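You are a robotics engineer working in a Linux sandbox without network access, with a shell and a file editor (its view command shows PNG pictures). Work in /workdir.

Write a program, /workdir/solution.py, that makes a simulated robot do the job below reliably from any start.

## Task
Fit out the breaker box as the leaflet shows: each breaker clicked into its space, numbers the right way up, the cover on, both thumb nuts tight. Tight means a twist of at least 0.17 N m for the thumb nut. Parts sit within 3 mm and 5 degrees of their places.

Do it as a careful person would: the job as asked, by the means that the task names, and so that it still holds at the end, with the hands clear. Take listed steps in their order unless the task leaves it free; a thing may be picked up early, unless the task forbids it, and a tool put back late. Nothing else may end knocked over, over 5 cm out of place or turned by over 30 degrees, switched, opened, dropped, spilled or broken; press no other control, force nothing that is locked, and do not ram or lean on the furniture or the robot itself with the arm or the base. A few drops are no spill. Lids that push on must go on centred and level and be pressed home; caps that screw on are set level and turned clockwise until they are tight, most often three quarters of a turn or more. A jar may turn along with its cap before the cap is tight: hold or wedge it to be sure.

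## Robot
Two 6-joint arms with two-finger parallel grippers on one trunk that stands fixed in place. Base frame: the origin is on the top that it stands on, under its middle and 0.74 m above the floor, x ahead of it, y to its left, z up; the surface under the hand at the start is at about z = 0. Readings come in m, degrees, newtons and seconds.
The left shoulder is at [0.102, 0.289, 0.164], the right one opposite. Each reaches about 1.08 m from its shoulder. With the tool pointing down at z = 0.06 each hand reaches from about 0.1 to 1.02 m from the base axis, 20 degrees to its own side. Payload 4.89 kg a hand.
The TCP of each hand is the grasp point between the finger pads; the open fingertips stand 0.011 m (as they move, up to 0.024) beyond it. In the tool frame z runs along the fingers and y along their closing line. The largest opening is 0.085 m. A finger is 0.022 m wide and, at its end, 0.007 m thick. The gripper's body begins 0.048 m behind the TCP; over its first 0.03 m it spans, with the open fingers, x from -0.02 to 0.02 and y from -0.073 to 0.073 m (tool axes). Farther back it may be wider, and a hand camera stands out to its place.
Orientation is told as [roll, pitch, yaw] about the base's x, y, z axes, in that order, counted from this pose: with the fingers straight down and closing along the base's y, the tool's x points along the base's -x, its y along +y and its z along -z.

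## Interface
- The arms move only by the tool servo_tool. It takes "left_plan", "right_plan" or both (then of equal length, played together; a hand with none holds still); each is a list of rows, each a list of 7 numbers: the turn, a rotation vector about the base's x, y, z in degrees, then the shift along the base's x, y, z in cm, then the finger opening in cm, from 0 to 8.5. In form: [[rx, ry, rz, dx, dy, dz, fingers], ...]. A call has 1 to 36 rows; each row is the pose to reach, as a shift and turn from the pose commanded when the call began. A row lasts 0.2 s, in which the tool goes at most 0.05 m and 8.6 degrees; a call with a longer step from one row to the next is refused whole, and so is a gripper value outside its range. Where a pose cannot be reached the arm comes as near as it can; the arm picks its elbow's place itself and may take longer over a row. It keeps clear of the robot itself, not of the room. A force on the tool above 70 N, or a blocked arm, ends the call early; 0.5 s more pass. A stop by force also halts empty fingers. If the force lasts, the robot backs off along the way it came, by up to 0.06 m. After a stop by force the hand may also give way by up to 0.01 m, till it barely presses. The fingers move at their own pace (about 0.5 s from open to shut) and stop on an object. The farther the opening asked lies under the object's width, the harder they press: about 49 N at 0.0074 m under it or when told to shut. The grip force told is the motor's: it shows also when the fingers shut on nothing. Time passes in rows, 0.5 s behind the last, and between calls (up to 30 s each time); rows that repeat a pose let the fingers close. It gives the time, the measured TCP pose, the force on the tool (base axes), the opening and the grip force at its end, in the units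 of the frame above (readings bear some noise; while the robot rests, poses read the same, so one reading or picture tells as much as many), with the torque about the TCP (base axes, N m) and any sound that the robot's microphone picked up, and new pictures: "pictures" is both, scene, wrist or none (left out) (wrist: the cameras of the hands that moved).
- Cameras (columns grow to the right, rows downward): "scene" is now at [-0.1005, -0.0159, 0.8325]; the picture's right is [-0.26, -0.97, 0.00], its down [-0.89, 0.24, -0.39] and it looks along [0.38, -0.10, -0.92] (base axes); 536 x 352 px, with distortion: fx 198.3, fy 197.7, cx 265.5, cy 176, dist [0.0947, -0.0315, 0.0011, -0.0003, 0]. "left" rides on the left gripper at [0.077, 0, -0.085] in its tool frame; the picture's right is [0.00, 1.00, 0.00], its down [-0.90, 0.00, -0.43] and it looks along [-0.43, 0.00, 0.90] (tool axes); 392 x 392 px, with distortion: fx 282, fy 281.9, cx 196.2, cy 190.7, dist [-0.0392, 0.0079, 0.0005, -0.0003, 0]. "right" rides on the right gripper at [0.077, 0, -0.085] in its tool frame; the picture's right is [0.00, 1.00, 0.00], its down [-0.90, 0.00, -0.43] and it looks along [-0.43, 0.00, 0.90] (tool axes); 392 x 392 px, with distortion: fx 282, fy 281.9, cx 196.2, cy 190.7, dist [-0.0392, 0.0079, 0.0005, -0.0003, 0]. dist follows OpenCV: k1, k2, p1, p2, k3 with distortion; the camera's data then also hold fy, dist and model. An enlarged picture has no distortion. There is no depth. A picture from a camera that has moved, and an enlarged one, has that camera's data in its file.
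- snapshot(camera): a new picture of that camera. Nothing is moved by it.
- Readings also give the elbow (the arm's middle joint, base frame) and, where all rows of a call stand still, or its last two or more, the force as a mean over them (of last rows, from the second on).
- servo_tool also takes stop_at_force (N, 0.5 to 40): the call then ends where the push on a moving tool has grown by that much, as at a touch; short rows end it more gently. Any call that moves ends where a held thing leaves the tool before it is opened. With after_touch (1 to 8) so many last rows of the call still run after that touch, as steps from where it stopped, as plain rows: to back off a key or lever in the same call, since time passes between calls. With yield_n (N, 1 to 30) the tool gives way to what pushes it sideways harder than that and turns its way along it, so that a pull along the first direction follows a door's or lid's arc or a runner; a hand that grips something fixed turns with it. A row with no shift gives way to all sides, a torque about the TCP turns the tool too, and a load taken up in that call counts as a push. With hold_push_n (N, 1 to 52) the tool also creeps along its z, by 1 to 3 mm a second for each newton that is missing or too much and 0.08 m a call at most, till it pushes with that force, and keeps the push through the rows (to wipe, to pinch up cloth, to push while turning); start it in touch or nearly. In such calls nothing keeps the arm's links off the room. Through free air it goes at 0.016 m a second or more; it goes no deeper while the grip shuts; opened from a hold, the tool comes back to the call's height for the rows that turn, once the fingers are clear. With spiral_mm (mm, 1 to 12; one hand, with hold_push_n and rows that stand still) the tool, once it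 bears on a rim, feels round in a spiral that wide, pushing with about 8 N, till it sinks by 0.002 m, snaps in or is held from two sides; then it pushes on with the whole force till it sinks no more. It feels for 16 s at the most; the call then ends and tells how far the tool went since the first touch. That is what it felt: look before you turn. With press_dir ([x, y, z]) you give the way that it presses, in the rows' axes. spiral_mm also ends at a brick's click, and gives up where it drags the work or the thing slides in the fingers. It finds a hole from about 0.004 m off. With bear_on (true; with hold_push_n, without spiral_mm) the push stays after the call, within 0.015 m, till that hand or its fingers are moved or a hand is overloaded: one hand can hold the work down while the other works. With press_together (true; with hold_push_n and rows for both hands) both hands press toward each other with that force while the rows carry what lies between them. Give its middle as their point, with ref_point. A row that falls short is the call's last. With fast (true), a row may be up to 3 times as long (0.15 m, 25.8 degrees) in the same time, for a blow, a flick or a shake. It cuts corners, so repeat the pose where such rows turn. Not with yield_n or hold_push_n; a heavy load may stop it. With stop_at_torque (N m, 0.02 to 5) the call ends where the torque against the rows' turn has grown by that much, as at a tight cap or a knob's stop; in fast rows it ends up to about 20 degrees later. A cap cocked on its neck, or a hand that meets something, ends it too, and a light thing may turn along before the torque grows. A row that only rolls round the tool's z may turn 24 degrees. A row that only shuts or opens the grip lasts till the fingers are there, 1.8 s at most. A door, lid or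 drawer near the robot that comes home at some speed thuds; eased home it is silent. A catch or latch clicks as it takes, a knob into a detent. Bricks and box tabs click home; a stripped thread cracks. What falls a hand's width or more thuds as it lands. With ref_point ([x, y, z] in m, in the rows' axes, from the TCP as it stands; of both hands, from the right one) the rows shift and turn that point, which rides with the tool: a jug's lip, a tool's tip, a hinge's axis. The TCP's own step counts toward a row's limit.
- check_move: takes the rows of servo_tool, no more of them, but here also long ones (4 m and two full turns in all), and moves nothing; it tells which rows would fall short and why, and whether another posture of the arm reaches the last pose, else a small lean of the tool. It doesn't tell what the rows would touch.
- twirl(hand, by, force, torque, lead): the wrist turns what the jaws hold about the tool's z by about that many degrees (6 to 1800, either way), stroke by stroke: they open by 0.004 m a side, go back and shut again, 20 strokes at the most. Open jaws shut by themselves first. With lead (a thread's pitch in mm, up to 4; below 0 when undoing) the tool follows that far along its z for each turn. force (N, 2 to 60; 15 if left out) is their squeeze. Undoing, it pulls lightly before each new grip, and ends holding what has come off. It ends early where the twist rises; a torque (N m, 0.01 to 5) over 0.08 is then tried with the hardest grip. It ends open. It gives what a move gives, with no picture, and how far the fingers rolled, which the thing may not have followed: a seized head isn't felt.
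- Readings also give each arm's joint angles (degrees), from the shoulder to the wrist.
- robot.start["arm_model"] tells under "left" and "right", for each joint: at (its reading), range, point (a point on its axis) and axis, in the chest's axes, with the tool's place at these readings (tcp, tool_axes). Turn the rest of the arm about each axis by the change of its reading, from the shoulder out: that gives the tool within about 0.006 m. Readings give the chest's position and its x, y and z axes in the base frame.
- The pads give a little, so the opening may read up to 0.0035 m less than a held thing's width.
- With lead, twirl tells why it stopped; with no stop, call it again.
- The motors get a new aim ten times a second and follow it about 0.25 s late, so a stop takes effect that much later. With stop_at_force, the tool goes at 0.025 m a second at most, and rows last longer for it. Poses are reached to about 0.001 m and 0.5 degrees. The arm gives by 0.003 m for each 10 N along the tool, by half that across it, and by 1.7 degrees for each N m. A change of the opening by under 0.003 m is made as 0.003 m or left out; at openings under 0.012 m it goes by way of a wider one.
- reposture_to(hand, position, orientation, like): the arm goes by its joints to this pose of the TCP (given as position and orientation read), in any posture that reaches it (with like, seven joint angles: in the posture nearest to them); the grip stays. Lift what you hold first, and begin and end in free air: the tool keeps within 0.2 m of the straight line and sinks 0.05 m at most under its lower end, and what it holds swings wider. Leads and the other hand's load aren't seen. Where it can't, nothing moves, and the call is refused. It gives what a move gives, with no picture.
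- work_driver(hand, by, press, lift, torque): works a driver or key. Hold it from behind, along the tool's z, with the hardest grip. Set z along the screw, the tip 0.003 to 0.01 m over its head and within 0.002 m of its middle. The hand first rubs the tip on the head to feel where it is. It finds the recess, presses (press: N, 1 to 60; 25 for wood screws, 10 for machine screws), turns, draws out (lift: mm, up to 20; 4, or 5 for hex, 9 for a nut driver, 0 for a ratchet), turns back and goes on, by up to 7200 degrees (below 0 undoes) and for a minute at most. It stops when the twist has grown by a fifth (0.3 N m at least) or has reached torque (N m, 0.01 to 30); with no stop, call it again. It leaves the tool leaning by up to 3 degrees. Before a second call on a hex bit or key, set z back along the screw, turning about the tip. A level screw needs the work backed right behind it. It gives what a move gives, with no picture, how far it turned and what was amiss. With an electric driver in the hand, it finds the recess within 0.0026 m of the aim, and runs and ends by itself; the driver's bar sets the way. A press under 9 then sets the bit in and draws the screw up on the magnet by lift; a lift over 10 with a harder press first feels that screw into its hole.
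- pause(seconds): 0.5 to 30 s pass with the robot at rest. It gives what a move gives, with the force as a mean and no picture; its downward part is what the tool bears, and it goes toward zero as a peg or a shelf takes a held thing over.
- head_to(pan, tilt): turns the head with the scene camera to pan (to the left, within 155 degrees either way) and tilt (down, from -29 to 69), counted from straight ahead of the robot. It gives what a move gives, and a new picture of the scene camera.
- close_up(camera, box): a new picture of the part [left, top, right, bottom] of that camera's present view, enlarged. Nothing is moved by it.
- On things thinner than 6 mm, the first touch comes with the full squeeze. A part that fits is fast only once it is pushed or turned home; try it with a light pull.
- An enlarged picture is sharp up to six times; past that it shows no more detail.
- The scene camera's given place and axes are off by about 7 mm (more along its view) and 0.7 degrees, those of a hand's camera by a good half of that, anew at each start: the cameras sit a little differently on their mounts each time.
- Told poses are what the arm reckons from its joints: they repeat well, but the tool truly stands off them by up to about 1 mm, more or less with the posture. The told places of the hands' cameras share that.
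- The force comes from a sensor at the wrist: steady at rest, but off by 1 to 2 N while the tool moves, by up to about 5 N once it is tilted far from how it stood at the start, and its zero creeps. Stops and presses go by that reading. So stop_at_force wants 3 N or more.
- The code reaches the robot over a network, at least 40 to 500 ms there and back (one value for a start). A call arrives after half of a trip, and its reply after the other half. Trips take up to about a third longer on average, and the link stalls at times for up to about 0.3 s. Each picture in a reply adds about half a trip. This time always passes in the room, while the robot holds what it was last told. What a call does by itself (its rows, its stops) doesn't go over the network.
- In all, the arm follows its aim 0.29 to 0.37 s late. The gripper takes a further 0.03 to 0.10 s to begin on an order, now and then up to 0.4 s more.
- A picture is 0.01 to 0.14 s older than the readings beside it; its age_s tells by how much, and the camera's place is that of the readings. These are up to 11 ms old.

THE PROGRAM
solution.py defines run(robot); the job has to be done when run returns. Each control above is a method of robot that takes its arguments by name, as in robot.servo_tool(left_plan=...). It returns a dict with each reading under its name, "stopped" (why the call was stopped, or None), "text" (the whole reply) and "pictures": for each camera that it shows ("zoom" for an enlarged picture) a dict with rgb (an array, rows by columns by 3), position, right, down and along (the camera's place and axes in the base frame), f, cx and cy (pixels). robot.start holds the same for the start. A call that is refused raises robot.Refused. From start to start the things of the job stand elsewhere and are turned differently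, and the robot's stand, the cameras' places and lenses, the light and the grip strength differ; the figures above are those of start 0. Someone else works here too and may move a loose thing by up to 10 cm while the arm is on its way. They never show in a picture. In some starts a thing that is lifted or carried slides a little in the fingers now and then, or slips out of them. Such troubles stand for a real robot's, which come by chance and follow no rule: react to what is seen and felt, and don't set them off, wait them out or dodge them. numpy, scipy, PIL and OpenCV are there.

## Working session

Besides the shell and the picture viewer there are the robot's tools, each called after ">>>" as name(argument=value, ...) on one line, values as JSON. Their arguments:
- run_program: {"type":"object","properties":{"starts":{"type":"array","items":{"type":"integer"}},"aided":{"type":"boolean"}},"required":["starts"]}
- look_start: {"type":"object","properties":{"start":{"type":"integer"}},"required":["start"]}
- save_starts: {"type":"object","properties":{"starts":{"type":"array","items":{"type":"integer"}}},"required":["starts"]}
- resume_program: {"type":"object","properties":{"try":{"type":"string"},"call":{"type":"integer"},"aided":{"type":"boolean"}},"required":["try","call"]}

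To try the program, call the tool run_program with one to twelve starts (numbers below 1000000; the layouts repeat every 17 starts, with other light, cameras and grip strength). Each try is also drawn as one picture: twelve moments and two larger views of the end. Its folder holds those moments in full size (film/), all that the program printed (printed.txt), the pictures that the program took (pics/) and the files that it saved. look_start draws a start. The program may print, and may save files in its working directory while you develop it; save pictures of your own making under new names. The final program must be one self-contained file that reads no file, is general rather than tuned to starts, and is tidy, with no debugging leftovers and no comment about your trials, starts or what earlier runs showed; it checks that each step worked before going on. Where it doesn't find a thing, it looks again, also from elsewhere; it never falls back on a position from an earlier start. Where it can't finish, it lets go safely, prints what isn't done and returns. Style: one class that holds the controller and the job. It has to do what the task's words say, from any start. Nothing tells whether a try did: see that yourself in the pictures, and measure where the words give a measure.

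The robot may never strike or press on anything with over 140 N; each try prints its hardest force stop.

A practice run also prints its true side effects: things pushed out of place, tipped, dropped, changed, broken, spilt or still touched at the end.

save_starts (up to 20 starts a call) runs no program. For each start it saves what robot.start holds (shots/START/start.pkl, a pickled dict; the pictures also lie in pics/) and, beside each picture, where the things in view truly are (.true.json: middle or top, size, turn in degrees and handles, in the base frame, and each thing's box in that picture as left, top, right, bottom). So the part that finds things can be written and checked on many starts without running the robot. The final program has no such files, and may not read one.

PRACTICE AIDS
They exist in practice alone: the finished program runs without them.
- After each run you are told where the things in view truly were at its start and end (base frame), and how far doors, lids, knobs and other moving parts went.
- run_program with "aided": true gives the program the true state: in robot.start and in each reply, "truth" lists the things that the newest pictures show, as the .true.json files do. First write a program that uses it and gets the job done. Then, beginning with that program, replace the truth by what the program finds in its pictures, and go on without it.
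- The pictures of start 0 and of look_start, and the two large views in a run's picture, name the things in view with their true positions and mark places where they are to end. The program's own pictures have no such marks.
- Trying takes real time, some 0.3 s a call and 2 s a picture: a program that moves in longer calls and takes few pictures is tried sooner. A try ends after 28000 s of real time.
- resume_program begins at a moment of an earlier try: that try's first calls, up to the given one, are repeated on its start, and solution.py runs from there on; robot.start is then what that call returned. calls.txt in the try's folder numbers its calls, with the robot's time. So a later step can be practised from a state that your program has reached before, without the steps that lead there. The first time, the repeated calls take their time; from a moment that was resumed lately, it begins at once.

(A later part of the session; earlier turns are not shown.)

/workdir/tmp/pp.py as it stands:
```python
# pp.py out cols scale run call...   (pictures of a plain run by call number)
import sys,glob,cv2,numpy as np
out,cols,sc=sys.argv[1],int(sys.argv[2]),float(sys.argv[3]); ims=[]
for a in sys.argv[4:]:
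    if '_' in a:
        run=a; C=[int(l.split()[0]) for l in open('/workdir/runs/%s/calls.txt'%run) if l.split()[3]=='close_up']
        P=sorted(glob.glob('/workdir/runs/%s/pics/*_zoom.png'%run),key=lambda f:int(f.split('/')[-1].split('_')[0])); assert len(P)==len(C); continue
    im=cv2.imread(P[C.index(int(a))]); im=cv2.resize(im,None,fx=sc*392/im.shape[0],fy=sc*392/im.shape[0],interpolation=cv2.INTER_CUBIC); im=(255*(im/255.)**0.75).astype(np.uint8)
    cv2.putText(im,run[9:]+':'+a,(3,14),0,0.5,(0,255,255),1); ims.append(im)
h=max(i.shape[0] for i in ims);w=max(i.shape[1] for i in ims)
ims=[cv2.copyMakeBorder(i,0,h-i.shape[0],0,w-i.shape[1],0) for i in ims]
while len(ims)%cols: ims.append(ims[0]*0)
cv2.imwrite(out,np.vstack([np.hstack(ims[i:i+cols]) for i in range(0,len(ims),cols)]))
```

```bash
cd /workdir; grep -h "calibrate" runs/02[1-8]*/log.txt | awk '{print $4,$5,$6,$7,$8,$10}' | sort -k6 | head -20; for s in 301 305 306 308 219; do echo "== $s"; cat runs/030_start$s/printed.txt; done; grep -n "AREAS\|TIME_LIMIT" -A2 src/10_core.py | head -20
```

```text
left True 0.92/2231 [304.3, -29.7, -105.12
right True 0.81/2250 [304.3, -29.9, -105.2
left True 0.91/2339 [306.3, -57.6, -121.9
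right True 0.93/2267 [305.8, -57.9, -121.94
right True 0.89/2370 [278.1, -57.2, -152.66
left True 0.85/2253 [278.2, -56.0, -152.84
right True 0.90/2256 [271.9, -22.3, -166.89
left True 0.88/2283 [272.0, -22.1, -167.0
left True 0.78/2269 [277.7, 49.5, -76.96
right True 0.88/2242 [278.5, 48.6, -77.1
right True 0.81/2346 [255.4, -90.5, -86.41
left True 0.84/2239 [255.4, -89.8, -86.95
right True 0.89/2379 [287.1, -83.3, -9.47
left True 0.90/2190 [286.4, -82.7, -9.67
right False 0.71/2290 0.71/2285 [319.0, 0.0]
right True 0.73/2504 0.62/2505 0.73/2502 0.73
left True 0.79/2381 0.63/2382 0.79/2381 0.79
left True 0.85/2281 0.70/2281 0.85/2281 0.85
right True 0.85/2263 0.69/2263 0.85/2263 0.85
right True 0.85/2289 0.69/2291 0.85/2289 0.85
== 301
Trouble: the double has slipped out.
Trouble: the single has slipped out.
Trouble: the nut has slipped out.
Trouble: the nut doesn't go into its place.
Trouble: the nut doesn't go into its place.
Trouble: the nut doesn't go into its place.
Trouble: the nut doesn't go into its place.
Trouble: the nut has slipped out.
Done: the breakers have clicked in, the cover is on and both nuts are tight.
== 305
Trouble: the right arm doesn't reach the nut that way.
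Trouble: the right arm doesn't reach the nut that way.
Trouble: the right arm doesn't reach the nut that way.
Trouble: the right arm doesn't reach the nut that way.
Trouble: the right arm fell short of its aim.
Trouble: the right arm doesn't reach the nut that way.
Done: the breakers have clicked in, the cover is on and both nuts are tight.
== 306
Trouble: the right arm has no free way.
Trouble: the right arm has no free way.
Trouble: the right arm has no free way.
Done: the breakers have clicked in, the cover is on and both nuts are tight.
== 308
Trouble: the double has slipped out.
Trouble: the double has slipped out.
Trouble: the single has slipped out.
Trouble: the single has been moved.
Trouble: the single can't be set down there as it sits in the fingers.
Done: the breakers have clicked in, the cover is on and both nuts are tight.
== 219
Trouble: the left arm doesn't reach the single that way.
Trouble: the right arm has no free way.
Done: the breakers have clicked in, the cover is on and both nuts are tight.
23:    NUT_TORQUES, TIME_LIMIT = (0.32, 0.26, 0.21), 5000
24-    TINTS = ("wood", "grey", "dark", "light", "red", "yellow", "blue", "copper", "brass")
25-    SPACES = (("ground-fault", -88.9), ("single", -63.5), ("double", -25.4), ("ground-fault", 12.7),
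--
29:    AREAS = {"left": (0.0, 0.58, 0.0, 0.56), "middle": (0.03, 0.6, -0.3, 0.3), "right": (-0.08, 0.52, -0.6, -0.05),
30-             "far left": (0.3, 0.8, 0.1, 0.7), "far right": (0.3, 0.8, -0.7, -0.1), "near": (-0.2, 0.2, -0.35, 0.35)}
31-
```

```bash
cd /workdir; cat src/10_core.py
```

```text
"""Fits out a breaker box: seven breakers, the cover and two thumb nuts.

Lengths are in metres unless a name or comment says mm; poses are 4 x 4 matrices in the base frame.
A solid is a rounded cuboid, kept as one row: centre (3), axes (9), half sizes (3), radius (1).
"""
import itertools
from types import SimpleNamespace as Record

import cv2
import numpy as np
from scipy.spatial.transform import Rotation


class BreakerBoxJob:
    """The controller of the two arms, their cameras' geometry, and the job itself."""

    TOOL_DOWN = np.diag([-1.0, 1.0, -1.0, 1.0])
    CAMERA_MOUNT = np.array([[0, -0.90273, -0.43021, 0.077], [1, 0, 0, 0],
                             [0, -0.43021, 0.90273, -0.085], [0, 0, 0, 1]])
    WIDE = 0.085
    ROW_STEP, ROW_TURN, ROWS_PER_CALL = 0.047, 8.2, 34
    TRAVEL_GAPS, SELF_GAP, HOVER, TOUCH_DOWN = (0.018, 0.013, 0.015, 0), 0.006, 0.06, (0, 0, 0.003)
    NUT_TORQUES, TIME_LIMIT = (0.32, 0.26, 0.21), 5000
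    TINTS = ("wood", "grey", "dark", "light", "red", "yellow", "blue", "copper", "brass")
    SPACES = (("ground-fault", -88.9), ("single", -63.5), ("double", -25.4), ("ground-fault", 12.7),
              ("single", 38.1), ("single", 63.5), ("ground-fault", 88.9))
    BREAKERS = ("double", "ground-fault", "single")
    PARTS = {"double": 1, "ground-fault": 3, "single": 3, "cover": 1, "nut": 2}
    AREAS = {"left": (0.0, 0.58, 0.0, 0.56), "middle": (0.03, 0.6, -0.3, 0.3), "right": (-0.08, 0.52, -0.6, -0.05),
             "far left": (0.3, 0.8, 0.1, 0.7), "far right": (0.3, 0.8, -0.7, -0.1), "near": (-0.2, 0.2, -0.35, 0.35)}

    def __init__(self, robot):
        self.robot = robot
        self.state, self.heard = robot.start, ""
        self.random = np.random.default_rng(0)
        self.arms = [self.make_arm(name) for name in ("left", "right")]
        self.head = Record(name="scene", mount=np.eye(4), wood=None, pose=None)
        self.things, self.box, self.box_known = [], None, True
        self.lost, self.unsearched = None, []
        self.surface, self.uneven = None, []
        self.table = self.blocks([(-2000, 2000, -2000, 2000, -100, 0)])
        self.furniture = self.blocks([(500, 900, -700, 60, 400, 520), (455, 900, -1000, -560, 0, 1200),
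                                      (-600, 900, -1400, -1020, 0, 1200)])
        self.mast = np.array([self.capsule((0, 0, 0), (0, 0, 0.12), 0.05), *self.blocks([(-40, 60, -25, 25, 90, 170)]),
                              self.capsule((-0.03, 0, 0.16), (-0.15, 0, 0.72), 0.035),
                              self.capsule((-0.15, 0, 0.76), (-0.12, 0, 0.87), 0.08)])
        self.guard = self.blocks([(-8, 8, -49, 49, -40, 2), (-9, 9, -73, 73, -88, -47), (40, 87, -10, 10, -96, -86)])
        self.models = {"double": self.breaker_model(25.1, "dark", "red"),
                       "ground-fault": self.breaker_model(12.4, "light", "yellow"),
                       "single": self.breaker_model(12.4, "dark", "blue"), "box": self.box_model(),
                       "cover": self.cover_model(), "nut": self.nut_model(), "leaflet": self.leaflet_model()}

    # ------------------------------------------------------------------ geometry

    @staticmethod
    def frame(shift=(0, 0, 0), turn=(0, 0, 0)):
        """A pose from a shift and a rotation vector in degrees."""
        pose = np.eye(4)
        pose[:3, :3] = cv2.Rodrigues(np.radians(np.array(turn, float)))[0]
        pose[:3, 3] = shift
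        return pose

    @staticmethod
    def carry(pose, points):
        return points @ pose[:3, :3].T + pose[:3, 3]

    @staticmethod
    def shifted(pose, shift):
        moved = pose.copy()
        moved[:3, 3] += shift
        return moved

    @staticmethod
    def difference(first, second):
        """The shift and the turn (a rotation vector in degrees) that lead from one pose to another."""
        turn = Rotation.from_matrix(second[:3, :3] @ first[:3, :3].T).as_rotvec(degrees=True)
        return second[:3, 3] - first[:3, 3], turn

    @staticmethod
    def apart(first, second):
        """The distance and the angle in degrees between two poses."""
        cosine = (np.sum(first[:3, :3] * second[:3, :3]) - 1) / 2
        return np.linalg.norm(first[:3, 3] - second[:3, 3]), np.degrees(np.arccos(min(1.0, max(-1.0, cosine))))

    @staticmethod
    def cross(a, b):
        return a[..., [1, 2, 0]] * b[..., [2, 0, 1]] - a[..., [2, 0, 1]] * b[..., [1, 2, 0]]

    @staticmethod
    def unit(vectors):
        return vectors / (np.linalg.norm(vectors, axis=-1, keepdims=True) + 1e-12)

    @staticmethod
    def blocks(extents):
        """Solids from (x0, x1, y0, y1, z0, z1) in mm."""
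        ends = np.array(extents, float).reshape(-1, 3, 2) / 1000
        axes = np.tile(np.eye(3).ravel(), (len(ends), 1))
        return np.column_stack([ends.mean(2), axes, abs(ends[:, :, 1] - ends[:, :, 0]) / 2, np.zeros(len(ends))])

    @staticmethod
    def capsule(start, end, radius):
        half = (np.array(end, float) - start) / 2
        length = np.sqrt(half @ half)
        x, y, z = half / length
        flat = np.hypot(x, y)
        c, s = (x / flat, y / flat) if flat > 1e-6 else (1.0, 0.0)
        return np.array([*(start + half), -s, -z * c, x, c, -z * s, y, 0, flat, z, 0, 0, length, radius])

    def placed(self, pose, solids):
        axes = (pose[:3, :3] @ solids[:, 3:12].reshape(-1, 3, 3)).reshape(-1, 9)
        return np.column_stack([self.carry(pose, solids[:, :3]), axes, solids[:, 12:]])

    def gap(self, first, second, enough=0.04):
        """The least distance between two sets of solids, told up to `enough`; below zero they overlap."""
        turns = second[:, 3:12].reshape(-1, 3, 3)
        local = (first[None, :, :3] - second[:, None, :3]) @ turns
        coarse = np.linalg.norm(np.maximum(abs(local) - second[:, None, 12:15], 0), axis=2)
        j, i = np.nonzero(coarse - second[:, 15:] - np.linalg.norm(first[:, 12:15], axis=1) - first[:, 15] < enough)
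        if not len(i):
            return enough
        axes = np.swapaxes(first[i, 3:12].reshape(-1, 3, 3), 1, 2) @ turns[j]
        centre, own, other = local[j, i][:, None], first[i, None, 12:15], second[j, None, 12:15]
        back = np.swapaxes(axes, 1, 2)
        point = centre
        for _ in range(4):
            point = centre + np.clip((np.clip(point, -other, other) - centre) @ back, -own, own) @ axes
        crossed = self.cross(axes[:, :, None], np.eye(3)).reshape(-1, 9, 3)
        ways = self.unit(np.concatenate([np.broadcast_to(np.eye(3), axes.shape), axes, crossed,
                                         point - np.clip(point, -other, other)], axis=1))
        spread = (abs(ways @ back) * own).sum(2) + (abs(ways) * other).sum(2)
        spans = np.where(abs(ways).max(2) > 0.5, abs((ways * centre).sum(2)) - spread, -1.0)
        return min(enough, (spans.max(1) - first[i, 15] - second[j, 15]).min())

    # ------------------------------------------------------------------ the arms

    def make_arm(self, name):
        model = self.state["arm_model"][name]
        chest = np.array(self.state["chest position"])
        points, axes = np.array(model["point"]) + chest, np.array(model["axis"])
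        arm = Record(name=name, base=points[0], side=np.sign(axes[0, 2]), grip=self.WIDE, load=None,
                     mount=self.CAMERA_MOUNT.copy(), wood=None, failed=[])
        arm.upper = np.linalg.norm(np.cross(points[3] - points[1], axes[1]))
        arm.fore = np.linalg.norm(np.cross(points[4] - points[3], axes[1]))
        arm.offsets = [(points[i] - points[0]) @ axes[1] for i in (1, 3, 5)]
        arm.wrist = abs((points[6] - points[5]) @ axes[5])
        arm.hand = (np.array(model["tcp"]) + chest - points[5]) @ np.array(model["tool_axes"])[2]
        arm.limits = np.radians(np.array(model["range"])[[0, 1, 3, 4, 5, 6]] + [3, -3])
        arm.limits[2, 0], arm.limits[4] = np.radians(20), np.radians([22, 158])
        arm.aim = self.tool(arm)
        return arm

    def reading(self, arm, name):
        return np.array(self.state[f"{arm.name}_{name}"])

    def tool(self, arm):
        pose = self.frame(self.reading(arm, "position"))
        pose[:3, :3] = Rotation.from_euler("xyz", self.reading(arm, "orientation"), degrees=True).as_matrix()
        return pose @ self.TOOL_DOWN

    def angles(self, arm):
        return np.radians(self.reading(arm, "joint angles")[[0, 1, 3, 4, 5, 6]])

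    def other(self, arm):
        return self.arms[arm is self.arms[0]]

    def forward(self, arm, angles):
        """The tool's pose, and the arm's skeleton: its sideways axis, the elbow and the two wrist points."""
        heading = arm.side * angles[0]
        out = np.array([np.cos(heading), np.sin(heading), 0])
        across, up = np.array([-out[1], out[0], 0]), np.array([0, 0, 1.0])
        leans = (angles[1], angles[1] + angles[2], angles[1] + angles[2] - angles[3] + np.pi / 2)
        upper, fore, wrist = (np.cos(lean) * up + np.sin(lean) * out for lean in leans)
        elbow = arm.base + arm.upper * upper
        knuckle = elbow + arm.fore * fore
        centre = knuckle + arm.offsets[2] * across + arm.wrist * wrist
        z = np.sin(angles[4]) * self.cross(across, wrist) + arm.side * np.cos(angles[4]) * across
        x = -np.cos(angles[5]) * wrist - np.sin(arm.side * angles[5]) * self.cross(z, wrist)
        pose = np.eye(4)
        pose[:3] = np.column_stack([x, self.cross(z, x), z, centre + arm.hand * z])
        return pose, (across, elbow, knuckle, centre)

    def inverse(self, arm, pose):
        """The joint angles for a tool pose, elbow up and clear of limits and singular postures, or None."""
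        z = pose[:3, 2]
        centre = pose[:3, 3] - arm.hand * z - arm.base
        radius = np.hypot(centre[0], centre[1])
        if radius < np.hypot(arm.offsets[2], 0.09):
            return None
        heading = np.arctan2(centre[1], centre[0]) - np.arcsin(arm.offsets[2] / radius)
        out = np.array([np.cos(heading), np.sin(heading), 0])
        across = np.array([-out[1], out[0], 0])
        wrist = self.unit(self.cross(z, across))
        knuckle = centre - arm.wrist * wrist
        reach, height = knuckle @ out, knuckle[2]
        cosine = (reach ** 2 + height ** 2 - arm.upper ** 2 - arm.fore ** 2) / (2 * arm.upper * arm.fore)
        if abs(cosine) > 1:
            return None
        elbow = np.arccos(cosine)
        shoulder = np.arctan2(reach, height) - np.arctan2(arm.fore * np.sin(elbow), arm.upper + arm.fore * cosine)
        lean = np.arctan2(-wrist[2], wrist @ out) + np.pi / 2
        angles = np.array([arm.side * ((heading + np.pi) % (2 * np.pi) - np.pi), shoulder, elbow,
                           shoulder + elbow + np.pi / 2 - lean,
                           np.arctan2(z @ self.cross(across, wrist), arm.side * z @ across),
                           arm.side * np.arctan2(-pose[:3, 0] @ self.cross(z, wrist), -pose[:3, 0] @ wrist)])
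        return angles if ((angles > arm.limits[:, 0]) & (angles < arm.limits[:, 1])).all() else None

    def links(self, arm, angles):
        """The tool's pose and the arm's solids: column, shoulder, upper arm, elbow, forearm and four at the wrist."""
        pose, (across, elbow, knuckle, centre) = self.forward(arm, angles)
        inward, z = across * arm.side, pose[:3, 2]
        upper, middle, outer = (offset * across for offset in arm.offsets)
        return pose, np.array([
            self.capsule(arm.base * [1, 1, 0], arm.base + [0, 0, 0.02], 0.065),
            self.capsule(arm.base + 0.04 * inward, arm.base + 0.16 * inward, 0.06),
            self.capsule(arm.base + upper, elbow + upper, 0.052),
            self.capsule(elbow + 0.03 * inward, elbow + 0.15 * inward, 0.06),
            self.capsule(elbow + middle, knuckle + middle, 0.04),
            self.capsule(knuckle - 0.015 * inward, knuckle + outer, 0.042),
            self.capsule(knuckle + outer, centre, 0.042),
            self.capsule(centre - 0.02 * z, centre + 0.1 * z, 0.042),
            self.capsule(centre + 0.1 * z, centre + 0.14 * z, 0.043)])

    @staticmethod
    def fingertip(opening):
        """How far the fingertips stand beyond the TCP at this opening."""
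        return 0.011 + np.sqrt(0.05715 ** 2 - (opening / 2 - 0.005) ** 2) - 0.04313

    def gripper(self, opening):
        """The fingers, their linkage and the camera as solids in the tool's frame."""
        half, tip = opening * 500, self.fingertip(opening) * 1000
        finger = [(-11, 11, half, half + 7.5, tip - 38, tip), (-11, 11, half, half + 14, tip - 40, tip - 20),
                  (-19, 19, half, half + 22, tip - 55, tip - 37), (-14, 14, half, half + 31, tip - 62, tip - 44),
                  (-19, 19, 0, max(half + 31, 52), -70, -46)]
        mirrored = [(a, b, -c, -d, e, f) for a, b, c, d, e, f in finger]
        solids = self.blocks(finger + mirrored + [(-20, 20, -73, 73, -100, -60), (30, 105, -25, 25, -125, -70)])
        solids[-2:, 15] = 0.006
        return solids

    def obstacles(self, *without):
        """The solids of the table, the furniture and all known things but those named or held."""
        left_out = [*without, *(arm.load.thing for arm in self.arms if arm.load)]
        return np.vstack([self.table, self.furniture] + [
            self.placed(thing.pose, thing.model.solids) for thing in self.things
            if not any(thing is other for other in left_out)])

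    def body(self, arm, angles=None):
        pose, links = self.links(arm, self.angles(arm) if angles is None else angles)
        return np.vstack([links, self.placed(pose, self.gripper(self.WIDE))])

    def parked_body(self, arm):
        return self.body(arm, self.parking(arm))

    def room(self, arm, angles, opening, obstacles, held=None, neighbour=None):
        """Three gaps of a posture: of hand and load from the obstacles, of the arm, and of the load from the robot.

        The arm's gap is what is left beyond the margins that the robot's own guard keeps round its links.
        """
        pose, links = self.links(arm, angles)
        hand, guard = self.placed(pose, self.gripper(opening)), np.vstack([links[1:], self.placed(pose, self.guard)])
        neighbour = self.body(self.other(arm)) if neighbour is None else neighbour
        own = min(self.gap(first, second, margin + 0.02) - margin for first, second, margin in (
            (links[1:], obstacles, 0.006), (links[4:5], obstacles, 0.026), (guard, self.mast, 0.004),
            (guard, neighbour, 0.022), (guard[4:], links[:3], 0.025),
            (np.vstack([links[8:], hand]), links[3:5], 0.006)))
        if held is None:
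            return self.gap(hand, obstacles), own, 0.04
        load, robot = self.placed(pose, held), np.vstack([links[:5], neighbour])
        housings = robot[[1, 2, 3, 6, 7, 8]] + np.eye(16)[15] * 0.022
        from_robot = self.gap(load, np.vstack([robot, housings, self.mast]))
        return self.gap(np.vstack([hand, load]), obstacles), own, from_robot

    def parking(self, arm):
        """The posture in which an arm waits behind the work, out of the other's way."""
        return np.radians([-155, -27, 122, 95, 90, 0])

    # ------------------------------------------------------------------ moving

    def call(self, name, **arguments):
        reply = getattr(self.robot, name)(**arguments)
        if "left_position" in reply:
            self.state = reply
        self.heard += "".join(line for line in reply["text"].splitlines() if "heard" in line)
        return reply

    def plan_rows(self, arm, poses):
        """As many of the tool poses as fit into one call, as that call's argument."""
        steps = itertools.takewhile(lambda step: np.linalg.norm(step[1]) < 168,
                                    (self.difference(arm.aim, pose) for pose in poses[:self.ROWS_PER_CALL]))
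        return {f"{arm.name}_plan": [np.r_[turn, shift * 100, arm.grip * 100].tolist() for shift, turn in steps]}

    def play(self, arm, poses, **options):
        """Takes the tool through some poses. Tells whether a force or a touch has stopped it early."""
        while poses:
            rows = self.plan_rows(arm, poses)
            reply, count = self.call("servo_tool", **rows, **options), len(rows[f"{arm.name}_plan"])
            arm.aim, poses = poses[count - 1], poses[count:]
            distance, angle = self.apart(arm.aim, self.tool(arm))
            short = "out of reach" in reply["text"] and (distance > 0.003 or angle > 2)
            if reply["stopped"] or short:
                arm.aim = self.tool(arm)
            if arm.load:
                self.check_grip(arm, "left the tool" in (reply["stopped"] or ""))
            if reply["stopped"]:
                return True
            if short:
                raise RuntimeError(f"the {arm.name} arm fell short of its aim")
        return False

    def reaches(self, arm, *stops):
        """Whether the robot itself holds that the tool can go along straight lines to these poses."""
        poses = [pose for ends in zip((arm.aim, *stops), stops) for pose in self.line(*ends, 0.02)]
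        return "fall short" not in self.call("check_move", **self.plan_rows(arm, poses))["text"]

    def line(self, start, goal, step):
        shift, turn = self.difference(start, goal)
        count = int(max(np.linalg.norm(shift) / step, np.linalg.norm(turn) / self.ROW_TURN)) + 1
        rotation = self.shifted(start, -start[:3, 3])
        return [self.frame(start[:3, 3] + shift * part, turn * part) @ rotation
                for part in np.arange(1, count + 1) / count]

    def slide(self, arm, goal, step=0.03, **options):
        """Moves the tool along a straight line."""
        return self.play(arm, self.line(arm.aim, goal, step) + [goal], **options)

    def set_grip(self, arm, opening):
        arm.grip = min(self.WIDE, max(0.0, opening))
        self.play(arm, [arm.aim] * 2)

    def sweep(self, arm, start, goal):
        """Postures along a straight joint move, each no more than a row from the one before."""
        count = int(np.degrees(abs(goal - start).max()) / self.ROW_TURN) + 1
        while True:
            postures = np.linspace(start, goal, count + 1)
            poses = [self.forward(arm, angles)[0] for angles in postures]
            excess = (np.array([self.apart(*pair) for pair in zip(poses, poses[1:])])
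                      / (self.ROW_STEP, self.ROW_TURN)).max()
            if excess <= 1:
                return list(zip(postures[1:], poses[1:]))
            count = int(count * excess) + 1

    def inland(self, point):
        """How far a point lies within the known part of the table."""
        return ((np.repeat(point[:2], 2) - self.surface) * [1, -1, 1, -1]).min()

    def route(self, arm, goal, over_table=False):
        """Postures to pass on a free way to the goal posture, or None."""
        obstacles, neighbour = self.obstacles(), self.body(self.other(arm))
        held = self.placed(arm.load.pose, arm.load.thing.model.solids) if arm.load else None
        opening = float(self.reading(arm, "opening")) if arm.load else arm.grip
        start = self.angles(arm)

        def gaps(angles):
            inland = self.inland(self.forward(arm, angles)[0][:3, 3]) + 0.03 if over_table else 1
            return np.array([*self.room(arm, angles, opening, obstacles, held, neighbour), inland])

        def free(first, second):
            needed = np.minimum(self.TRAVEL_GAPS, np.minimum(gaps(first), gaps(second)) - 0.002)
            postures = np.linspace(first, second, int(np.degrees(abs(second - first).max()) / 3) + 3)[1:-1]
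            return all((gaps(angles) >= needed).all() for angles in self.random.permutation(postures))

        def moved(angles, shift):
            return self.inverse(arm, self.shifted(self.forward(arm, angles)[0], shift))

        def roomy(angles):
            return angles is not None and (gaps(angles) >= least).all()

        def length(way):
            places = np.array([self.forward(arm, angles)[0][:3, 3] for angles in way])
            steps = np.linalg.norm(np.diff(places, axis=0), axis=1) + 0.15 * abs(np.diff(way, axis=0)).max(1)
            return steps.sum() + (3 * places[:, 2].max() if arm.load else 0)

        def ways():
            for up, down in itertools.product((0, 0.025, 0.05, 0.09), repeat=2):
                yield [moved(start, (0, 0, up))] * (up > 0) + [moved(goal, (0, 0, down))] * (down > 0)

        def detours(width):
            for _ in range(1200 if arm.load else 300):
                first, last = (moved(end, (0, 0, self.random.choice((0, 0.03, 0.06)) * width)) for end in (start, goal))
                share = np.clip(self.random.uniform(0.2, 0.8) + self.random.normal(0, 0.05 * width, 6), 0, 1)
                if first is not None and last is not None:
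                    middle = first + share * (last - first)
                    middle[5] = first[5] + self.random.uniform() * (last[5] - first[5])
                    if width > 1 and self.random.uniform() < 0.5:
                        middle[1:5] = self.parking(arm)[1:5]
                    yield [first, moved(middle, self.random.normal(0, (0.09, 0.09, 0.015 * width))), last]

        least = np.clip(np.minimum(gaps(start), gaps(goal)) - 0.002, (0.001, 0.001, 0.001, -1), self.TRAVEL_GAPS)
        for choices in (itertools.chain(ways(), detours(1)), detours(3)):
            whole = [[start, *stops, goal] for stops in choices if all(angles is not None for angles in stops)]
            for way in sorted(whole, key=length):
                way = way[:1] + [second for first, second in zip(way, way[1:]) if abs(second - first).max() > 1e-4]
                if all(map(roomy, way[1:-1])) and all(map(free, way, way[1:])):
                    return way
        return self.explore(arm, start, goal, roomy, free)

    def explore(self, arm, start, goal, roomy, free):
        """Grows free ways from both ends toward random postures till two can be joined, then cuts the corners."""
        trees = [[start]], [[goal]]
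        for turn in range(1000):
            aim = self.random.normal(start + self.random.uniform(0, 1, 6) * (goal - start), 0.45)
            branch = min(trees[turn % 2], key=lambda way: np.linalg.norm(way[-1] - aim))
            stride = self.random.uniform(0.1, 0.5) * self.unit(aim - branch[-1])
            pose = self.forward(arm, branch[-1] + stride)[0]
            step = self.inverse(arm, pose) if pose[2, 2] < -0.2 and pose[2, 3] < 0.4 else None
            if not roomy(step) or not free(branch[-1], step):
                continue
            trees[turn % 2].append(branch + [step])
            other = min(trees[1 - turn % 2], key=lambda way: np.linalg.norm(way[-1] - step))
            if free(step, other[-1]):
                stops = other + [step] + branch[::-1] if turn % 2 else branch + [step] + other[::-1]
                way = [stops.pop(0)]
                while stops:
                    skip = next((k for k in range(len(stops) - 1, 0, -1) if free(way[-1], stops[k])), 0)
                    way, stops = way + [stops[skip]], stops[skip + 1:]
                return way
        return None

    def travel(self, arm, goal):
        """Takes the arm through free air to a posture, a load over the table if it can. The other arm parks first."""
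        if goal is None:
            raise RuntimeError(f"the {arm.name} arm doesn't reach there")
        if not np.allclose(goal, self.parking(arm)):
            self.park(self.other(arm))
        way = (arm.load and self.route(arm, goal, over_table=True)) or self.route(arm, goal)
        if way is None:
            raise RuntimeError(f"the {arm.name} arm has no free way")
        poses = []
        for first, second in zip(way, way[1:]):
            poses += [pose for _, pose in self.sweep(arm, first, second)]
            poses.append(poses[-1])
        arm.aim = self.tool(arm) if self.apart(arm.aim, self.tool(arm))[0] > 0.003 else arm.aim
        if poses and self.play(arm, self.line(arm.aim, poses[0], self.ROW_STEP) + poses[1:]):
            raise RuntimeError(f"the {arm.name} arm was stopped on its way")

    def parked(self, arm):
        return abs(self.angles(arm) - self.parking(arm)).max() < 0.1

    def park(self, arm):
        if not self.parked(arm):
            self.travel(arm, self.parking(arm))

    def draw_in(self, arm):
        """Pulls a hand back toward its own base, over things that have not been seen yet.

        A hand beyond the rail on the right, which passes between its camera and its wrist, first slides off the end.
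        """
        x, y, _ = arm.aim[:3, 3]
        if x > 0.575 and y < -0.05:
            for stop in ((x, y, 0.312), (x, -0.03, 0.312), (0.45, -0.03, 0.312)):
                if self.slide(arm, self.shifted(arm.aim, stop - arm.aim[:3, 3]), step=0.02, stop_at_force=10):
                    raise RuntimeError(f"the {arm.name} hand met something beside the rail")
        out = (arm.aim[:3, 3] - arm.base) * [1, 1, 0]
        back = self.unit(out) * max(0.0, np.linalg.norm(out) - 0.33)
        self.slide(arm, self.shifted(arm.aim, -back + [0, 0, max(0.0, 0.29 - arm.aim[2, 3])]), step=0.04)
```

```bash
cd /workdir; grep -h "calibrate" runs/02[1-8]*/log.txt | awk '{print $4,$5,$6,$7,$8}' | sed 's#/[0-9]*##g' | awk '{m=$3; if($4>m&&$4<1)m=$4; if($5>m&&$5<1)m=$5; print m,$0}' | sort | head -12; grep -h "calibrate" runs/028*/log.txt | cut -c1-110; grep -n "twirl" runs/030_start301/calls.txt | head -30; tail -1 runs/030_start301/calls.txt
```

```text
0.71 right False 0.71 0.71 [319.0,
0.73 right True 0.73 0.62 0.73
0.76 right True 0.76 [312.9, 44.0,
0.78 left True 0.78 [277.7, 49.5,
0.79 left True 0.79 0.63 0.79
0.79 right True 0.79 [309.0, 7.4,
0.81 left True 0.81 [308.0, 8.3,
0.81 right True 0.81 [255.4, -90.5,
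0.81 right True 0.81 [262.8, -23.6,
0.81 right True 0.81 [304.3, -29.9,
0.83 right True 0.83 [270.6, -56.6,
0.84 left True 0.84 [255.4, -89.8,
[17 41s] calibrate right True 0.92/2345 0.75/2373 0.92/2346 best 0.92 of 4 [248.6, -121.7, 0.7] 112.85
[29 78s] calibrate left True 0.92/2257 0.73/2258 0.47/2230 best 0.92 of 4 [248.2, -122.0, 1.0] 113.25
[17 42s] calibrate right True 0.89/2482 0.72/2483 0.37/2311 best 0.89 of 4 [278.2, -31.6, 1.1] -26.18
[31 87s] calibrate left True 0.91/2215 0.74/2205 0.57/2303 best 0.91 of 4 [278.0, -31.1, 0.6] -25.65
[17 41s] calibrate right True 0.89/2277 0.71/2277 0.89/2277 best 0.89 of 4 [290.3, -21.6, 1.3] -162.23
[31 86s] calibrate left True 0.91/2281 0.72/2287 0.91/2281 best 0.91 of 4 [290.5, -21.0, 0.6] -162.47
[17 41s] calibrate right True 0.88/2248 0.69/2242 0.89/2248 best 0.89 of 4 [272.0, -22.3, 0.9] -167.04
[31 87s] calibrate left True 0.91/2335 0.72/2332 0.91/2335 best 0.91 of 4 [271.0, -21.2, 1.0] -166.97
[17 40s] calibrate right True 0.88/2389 0.70/2393 0.88/2391 best 0.88 of 4 [270.6, -56.1, 1.1] 162.34
[29 80s] calibrate left True 0.89/2289 0.71/2318 0.89/2289 best 0.89 of 4 [270.6, -55.8, 0.4] 162.57
[17 38s] calibrate right True 0.87/2267 0.67/2276 0.87/2265 best 0.87 of 4 [312.9, 42.8, 0.9] 5.28
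[30 74s] calibrate left True 0.91/2335 0.72/2315 0.91/2335 best 0.91 of 4 [313.1, 43.2, 0.8] 5.32
[17 46s] calibrate right True 0.73/2504 0.62/2505 0.73/2502 best 0.73 of 4 [307.0, 7.4, 1.2] 169.02
[31 93s] calibrate left True 0.91/2367 0.73/2377 0.91/2367 best 0.91 of 4 [308.0, 8.0, 0.8] 169.39
[18 48s] calibrate right True 0.91/2201 0.60/2180 0.91/2203 best 0.91 of 4 [277.7, 48.8, 0.7] -77.2
[30 86s] calibrate left True 0.88/2298 0.55/2307 0.88/2298 best 0.88 of 4 [278.1, 49.0, 0.6] -77.61
[17 40s] calibrate right True 0.94/2267 0.76/2271 0.94/2267 best 0.94 of 4 [304.6, -29.5, 1.3] -104.66
[29 76s] calibrate left True 0.92/2343 0.73/2343 0.92/2343 best 0.92 of 4 [304.4, -29.2, 1.2] -104.67
[17 38s] calibrate right True 0.85/2289 0.69/2291 0.85/2289 best 0.85 of 4 [256.0, -90.1, 1.0] -86.7
[29 70s] calibrate left True 0.91/2213 0.73/2205 0.91/2214 best 0.91 of 4 [255.2, -90.6, 0.5] -86.24
[18 44s] calibrate right True 0.90/2320 0.72/2321 0.90/2320 best 0.90 of 4 [262.0, -5.3, 0.7] 37.31
[31 84s] calibrate left True 0.85/2281 0.70/2281 0.85/2281 best 0.85 of 4 [262.0, -5.0, 0.7] 37.73
[18 49s] calibrate right True 0.85/2263 0.69/2263 0.85/2263 best 0.85 of 4 [278.2, -56.8, 1.1] -152.51
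[30 93s] calibrate left True 0.86/2264 0.68/2267 0.86/2264 best 0.86 of 4 [278.6, -56.2, 0.5] -152.7
388:388 1006.2 s twirl
389:389 1058.5 s twirl
390:390 1110.8 s twirl
391:391 1123.6 s twirl
392:392 1135.8 s twirl
685:685 1917.6 s twirl
686:686 1970.8 s twirl
687:687 2024.1 s twirl
688:688 2037.1 s twirl
689:689 2049.8 s twirl
693 2063.3 s servo_tool
```

```bash
cd /workdir; cat src/60_grasp.py
```

```text
    # ------------------------------------------------------------------ planning grasps

    def grasp(self, tip, lean, spin, width, cost, home=False):
        """A way to hold a thing: the tool's pose in its frame, from the place of the fingertips (mm).

        The tool comes from above, spun about its own axis and then leant by a rotation vector.
        With a `home` grasp the thing can be put into its place.
        """
        pose = (self.frame(np.array(tip) / 1000, lean) @ self.frame(turn=(0, 0, spin)) @ self.TOOL_DOWN
                @ self.frame((0, 0, -self.fingertip(width / 1000))))
        return Record(pose=pose, width=width / 1000, cost=cost, home=home)

    def breaker_grasps(self, half):
        """By the ends of the nose or of the body, or by the sides; never on the toggle."""
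        grasps = []
        for spin, lean in itertools.product((0, 180), np.arange(-180, 180, 7.5)):
            sine, cosine = np.sin(np.radians(lean)), np.cos(np.radians(lean))
            depth = np.sign(lean) * max(5 - half + 11 * abs(cosine), -9)
            if abs(lean) <= 120:
                grasps += [self.grasp((depth, 0, 47 + 11 * abs(sine)), (0, lean, 0), spin, 44,
                                      0.6 * abs(sine), lean == 0),
                           self.grasp((depth, 0, 27 - 7 * cosine), (0, lean, 0), spin, 76, 0.1)]
            grasps += [self.grasp((0, -back * sine, 26 + back * cosine), (lean, 0, 0), spin + 90, 2 * half,
                                  0.4 + back / 50) for back in (0, 15)]
        return grasps

    def cover_grasps(self):
        return [self.grasp((x, 0, 2.8), (0, 0, 0), spin, 3, 0, True) for x in (-123.5, 123.5) for spin in (90, 270)]

    def nut_grasps(self):
        """Across the knurl: from above, or aslant with a corner of the pads so that they stay off the table."""
        grasps = []
        for spin in range(0, 360, 15):
            grasps.append(self.grasp((0, 0, 4.5), (0, 0, 0), spin, 25, 0, True))
            spun = self.frame(turn=(0, 0, spin))
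            for lean, aside in itertools.product(range(-165, 181, 15), (-9, 0, 9)):
                axis = lean * spun[:3, 1]
                tip = self.carry(self.frame((0, 0, 11), axis) @ spun, np.array([aside, 0, -1.8]))
                grasps.append(self.grasp(tip, axis, spin, 25, 0.3 + abs(aside) / 30))
        return grasps

    def pinches(self, thing):
        """Further grasps for a thing that lies awkwardly: some part of the pads on any two opposite faces."""
        model, obstacles, choices = thing.model, self.obstacles(thing), []
        pad = np.array(list(itertools.product(range(-10, 11, 2), [0], range(1, 20, 2))))
        for number in self.random.integers(len(model.handles), size=20000):
            centre, turn, half = map(np.array, model.handles[number])
            tip, lean = self.random.uniform(-9 - half, 9 + half) * [1, 0, 1], (0, self.random.uniform(-180, 180), 0)
            points, handle = self.carry(self.frame(tip, lean), pad), self.frame(centre / 1000, turn)
            touched = points[(abs(points) <= half).all(1)] / 1000
            share = len(touched) / min(70, half[0] * half[2])
            grasp = self.grasp(tip, lean, 0, 2 * half[1], 0)
            pose = handle @ grasp.pose
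            if share < 0.25 or (thing.pose @ pose)[2, 2] > -0.35:
                continue
            gap = self.gap(self.placed(thing.pose @ pose, self.gripper(grasp.width + 0.008)), obstacles, 0.006)
            if gap > 0.002 and self.gap(self.placed(pose, self.gripper(grasp.width + 0.003)), model.solids) > 0.0005:
                lever = np.linalg.norm(self.carry(handle, touched.mean(0)) - model.middle)
                choices.append((1 - min(share, 1) + 10 * lever, gap, pose, grasp.width))
        return [Record(pose=pose @ self.frame(turn=(0, 0, spin)), width=width, cost=cost, home=False)
                for cost, _, pose, width in sorted(choices, key=lambda choice: choice[0] - 75 * choice[1])[:200]
                for spin in (0, 180)]

    def lift(self, arm, thing, tool, grasp, obstacles):
        """How high a thing can be lifted once it is gripped, with the posture there; None if it can't."""
        neighbour, held = self.parked_body(self.other(arm)), self.placed(np.linalg.inv(grasp.pose), thing.model.solids)
        for height in (self.HOVER, 0.03):
            above = self.inverse(arm, self.shifted(tool, (0, 0, height)))
            if above is not None and abs(above - self.inverse(arm, tool)).max() < 1:
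                hand, own, _ = self.room(arm, above, grasp.width, obstacles, neighbour=neighbour)
                load = self.room(arm, above, grasp.width, self.table, held, neighbour)[2]
                if min(hand, load) > 0.002 and own > self.SELF_GAP:
                    return Record(height=height, above=above, tight=own)
        return None

    def access(self, arm, thing, pose, grasp, obstacles):
        """How the open hand gets to a thing at a pose, along its z, and upward with it; None if it can't."""
        tool, width = pose @ grasp.pose, grasp.width
        if tool[2, 2] > -0.35:
            return None
        postures = [self.inverse(arm, tool @ self.frame((0, 0, -back))) for back in (0, 0.02, self.HOVER)]
        strikes = sum((np.array(self.apart(tool, failed)) < (0.015, 20)).all() for failed in arm.failed)
        if strikes > 1 or any(angles is None for angles in postures) or np.ptp(postures, axis=0).max() > 1:
            return None
        neighbour = self.parked_body(self.other(arm))
        for spare in (0.016, 0.008):
            opening, least, tight = min(self.WIDE, width + spare), 0.008, 0.015
            for angles, span in zip(postures + postures[:1], (opening, opening, opening, width)):
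                hand, own, _ = self.room(arm, angles, span, obstacles, neighbour=neighbour)
                least, tight = min(least, hand), min(tight, own)
                if tight < self.SELF_GAP:
                    return None
                if least < 0.002:
                    break
            else:
                way = self.lift(arm, thing, tool, grasp, obstacles)
                if way:
                    way.opening, way.hover = opening, postures[2]
                    way.cost = (0.6 - 75 * min(least, (opening - width) / 2) + 12 * (0.015 - min(tight, way.tight))
                                + 12 * (self.HOVER - way.height) + 0.3 * strikes)
                return way
        return None

    def holds(self, arm, thing, pose, grasps):
        """Those of the grasps by which an arm can take a thing at a pose, best first, each with its access."""
        obstacles, now, choices = self.obstacles(thing), self.angles(arm), []
        for grasp in grasps:
            way = self.access(arm, thing, pose, grasp, obstacles)
            if way:
                effort = 0.03 * np.linalg.norm(way.hover - now) + 0.5 * (1 + (pose @ grasp.pose)[2, 2])
                choices.append((grasp.cost + way.cost + effort, grasp, way))
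        return [choice[1:] for choice in sorted(choices, key=lambda choice: choice[0])]

    def direct(self, arm, thing, pose, seats):
        """The easiest grasp that takes a thing from a pose to one of its seats, with that seat; or None."""
        obstacles, choices = self.obstacles(thing, *self.fitted()), []
        holds = self.holds(arm, thing, pose, [grasp for grasp in thing.model.grasps if grasp.home])
        for (order, seat), (grasp, way) in itertools.product(enumerate(seats), holds):
            angles = self.inverse(arm, self.box.pose @ seat @ grasp.pose)
            if angles is not None:
                wish = {"cover": order, "nut": abs(angles[5])}.get(thing.kind, 0)
                choices.append((way.cost + 0.1 * abs(angles - way.above).max() + wish, grasp, seat))
        for _, grasp, seat in sorted(choices, key=lambda choice: choice[0]):
            if self.access(arm, thing, self.box.pose @ seat, grasp, obstacles):
                return grasp, seat
        return None

    def free_spots(self, thing):
        """Some points on the bare table, the roomiest and nearest first, where a thing can be set down."""
        solids = np.vstack([self.obstacles(thing)[1:], self.mast, *(self.parked_body(arm)[:1] for arm in self.arms),
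                            *self.uneven])
        spots, size = [], np.linalg.norm(thing.model.solids[:, 12:14], axis=1).max()
        for x, y in itertools.product(np.arange(*self.surface[:2], 0.02), np.arange(*self.surface[2:], 0.02)):
            space = self.gap(self.capsule((x, y, 0), (x, y, 0.1), size)[None], solids, 0.05)
            if space > 0.012:
                space += self.gap(self.capsule((x, y, 0.24), (x, y, 0.3), 0.15)[None], solids, 0.05)
                space += 0.75 * min(0.07, self.inland((x, y)))
                spots.append((np.linalg.norm(self.middle(thing)[:2] - (x, y)) - 4 * space, x, y))
        chosen = []
        for _, x, y in sorted(spots):
            if all(np.hypot(x - other[0], y - other[1]) > 0.05 for other in chosen):
                chosen.append((x, y, 0))
        return chosen[:4]

    def set_downs(self, arm, thing, pose, holds, rest, spots):
        """Yields grasps with poses on free spots, resting in the given way, that an arm can bring a thing to."""
        obstacles, choices = self.obstacles(thing), []
        for grasp, way in holds:
            lean = 1 + (rest @ grasp.pose)[2, 2]
            for (order, spot), yaw in itertools.product(enumerate(spots), range(0, 360, 30)) if lean < 0.65 else ():
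                place = self.frame(spot, (0, 0, yaw)) @ rest
                angles = self.inverse(arm, place @ grasp.pose)
                if angles is not None:
                    cost = grasp.cost + way.cost + (lean + (pose @ grasp.pose)[2, 2]) / 2
                    choices.append((cost + 0.05 * order + 0.08 * np.linalg.norm(angles - way.hover), grasp, place))
        for _, grasp, place in sorted(choices, key=lambda choice: choice[0])[:800]:
            way = self.access(arm, thing, self.shifted(place, self.TOUCH_DOWN), grasp, obstacles)
            if way and way.cost < 0.35:
                yield grasp, place

    def rests(self, thing):
        """The thing at the origin, lying on each of its faces in turn; first on the one that is nearest to below."""
        model, poses = thing.model, []
        for up in sorted(model.faces, key=lambda up: -thing.pose[2, :3] @ up):
            pose = self.frame(turn=Rotation.align_vectors([0, 0, 1], up)[0].as_rotvec(degrees=True))
            poses.append(self.shifted(pose, [*-self.carry(pose, model.middle)[:2], -self.lowest(model, pose)]))
        return poses

    def plan(self, things, seats):
        """The next move toward seating one of some like parts: to its seat, upright, or to where there is room."""
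        pairs = sorted(itertools.product(self.arms, things), key=lambda pair: (
            pair[1].failures, pair[0] is not self.nearer_arm(self.middle(pair[1])), pair[1].inspected is None))
        for arm, thing in pairs:
            level = thing.pose[2, 2] > 0.96 or thing.kind == "cover"
            found = self.direct(arm, thing, thing.pose, seats) if level else None
            if found:
                return Record(arm=arm, thing=thing, grasp=found[0], seat=found[1], place=None)
        for arm, thing, grasps, rests, useful in self.side_steps(pairs, seats):
            holds = self.holds(arm, thing, thing.pose, grasps)
            spots = self.free_spots(thing) if holds else []
            for rest in rests:
                for grasp, place in itertools.islice(self.set_downs(arm, thing, thing.pose, holds, rest, spots), 12):
                    if useful is None or useful(thing, place):
                        return Record(arm=arm, thing=thing, grasp=grasp, seat=None, place=place)
        return None

    def side_steps(self, pairs, seats):
        """Yields the moves to try when no part can go straight to its seat, each with a test of where it may end.

        A part is stood upright, or laid where it can be stood up; a neighbour is moved; a part is taken anyhow.
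        """
        def seatable(thing, pose):
            return any(self.direct(arm, thing, pose, seats) for arm in self.arms)

        def raisable(thing, pose):
            arm, spot = self.nearer_arm(pose[:3, 3]), self.carry(pose, thing.model.middle) * [1, 1, 0]
            holds = self.holds(arm, thing, pose, thing.model.grasps)
            return any(self.set_downs(arm, thing, pose, holds, np.eye(4), [spot]))

        def distance(other):
            return min(np.linalg.norm(self.middle(other) - self.middle(thing)) for _, thing in pairs)

        for arm, thing in pairs:
            yield arm, thing, thing.model.grasps, [np.eye(4)], seatable
        for arm, thing in pairs:
            yield arm, thing, thing.model.grasps, [rest for rest in self.rests(thing) if rest[2, 2] < 0.9], raisable
        for other, arm in itertools.product(sorted(self.loose(*self.BREAKERS), key=distance), self.arms):
            if 0 < distance(other) < 0.17 and not other.moved:
                yield arm, other, other.model.grasps, [np.eye(4), *self.rests(other)], None
        for arm, thing in pairs:
            yield arm, thing, thing.model.grasps + self.pinches(thing), [np.eye(4), *self.rests(thing)], None
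```

```bash
cd /workdir; sed -n 393,690p runs/030_start301/calls.txt | awk '{printf "%s:%s%s ", $1, ($4=="close_up"?"PIC":($4=="servo_tool"?"s":$4)), ($4=="close_up"?"@"$2:"")} END{print ""}' | tr ' ' '\n' | grep -v ':s$' | tr '\n' ' '
```

```text
399:PIC@1182.1 401:PIC@1185.4 406:PIC@1225.0 408:PIC@1228.5 410:check_move 411:PIC@1231.9 414:PIC@1237.9 418:PIC@1247.7 427:PIC@1267.2 435:PIC@1281.4 444:PIC@1298.8 445:check_move 456:PIC@1334.1 458:PIC@1337.5 460:check_move 461:PIC@1340.3 464:PIC@1346.3 468:PIC@1355.3 470:PIC@1358.9 478:PIC@1372.6 486:PIC@1386.9 495:PIC@1404.5 496:check_move 504:PIC@1423.9 506:PIC@1427.6 508:check_move 509:PIC@1431.4 512:PIC@1437.3 516:PIC@1446.7 525:PIC@1465.0 534:PIC@1484.6 544:PIC@1507.5 545:check_move 553:PIC@1525.6 555:PIC@1529.3 557:check_move 558:PIC@1533.2 561:PIC@1539.2 565:PIC@1548.0 567:PIC@1551.0 575:PIC@1564.8 583:PIC@1579.2 592:PIC@1596.3 593:check_move 601:PIC@1612.8 603:PIC@1615.8 605:check_move 606:PIC@1646.9 609:PIC@1652.8 617:PIC@1670.5 620:PIC@1678.6 622:PIC@1683.1 624:PIC@1687.9 626:PIC@1721.6 628:PIC@1725.3 631:check_move 632:PIC@1758.4 635:PIC@1764.2 639:PIC@1776.0 640:check_move 646:PIC@1788.7 648:PIC@1792.0 651:check_move 652:PIC@1803.6 655:PIC@1809.6 660:PIC@1822.8 661:check_move 667:PIC@1834.9 669:PIC@1838.4 671:check_move 672:PIC@1842.3 675:PIC@1848.2 679:PIC@1856.8 685:twirl 686:twirl 687:twirl 688:twirl 689:twirl  
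```

```bash
cd /workdir; python tmp/pp.py tmp/a.png 5 1.0 030_start301 406 408 411 414 418 427 444 456 461 464 470 509 512 561 609; sed -n 415,445p runs/030_start301/calls.txt | tr '\n' ';'
```

```text
415 1240.1 s servo_tool;416 1242.2 s servo_tool;417 1247.3 s servo_tool;418 1247.7 s close_up;419 1249.7 s servo_tool;420 1251.7 s servo_tool;421 1253.2 s servo_tool;422 1254.7 s servo_tool;423 1256.3 s servo_tool;424 1261.8 s servo_tool;425 1263.8 s servo_tool;426 1266.8 s servo_tool;427 1267.2 s close_up;428 1269.2 s servo_tool;429 1271.3 s servo_tool;430 1272.8 s servo_tool;431 1274.3 s servo_tool;432 1276.4 s servo_tool;433 1278.5 s servo_tool;434 1281.0 s servo_tool;435 1281.4 s close_up;436 1283.2 s servo_tool;437 1285.3 s servo_tool;438 1286.8 s servo_tool;439 1288.2 s servo_tool;440 1290.3 s servo_tool;441 1292.3 s servo_tool;442 1293.8 s servo_tool;443 1298.4 s servo_tool;444 1298.8 s close_up;445 1299.5 s check_move;
```

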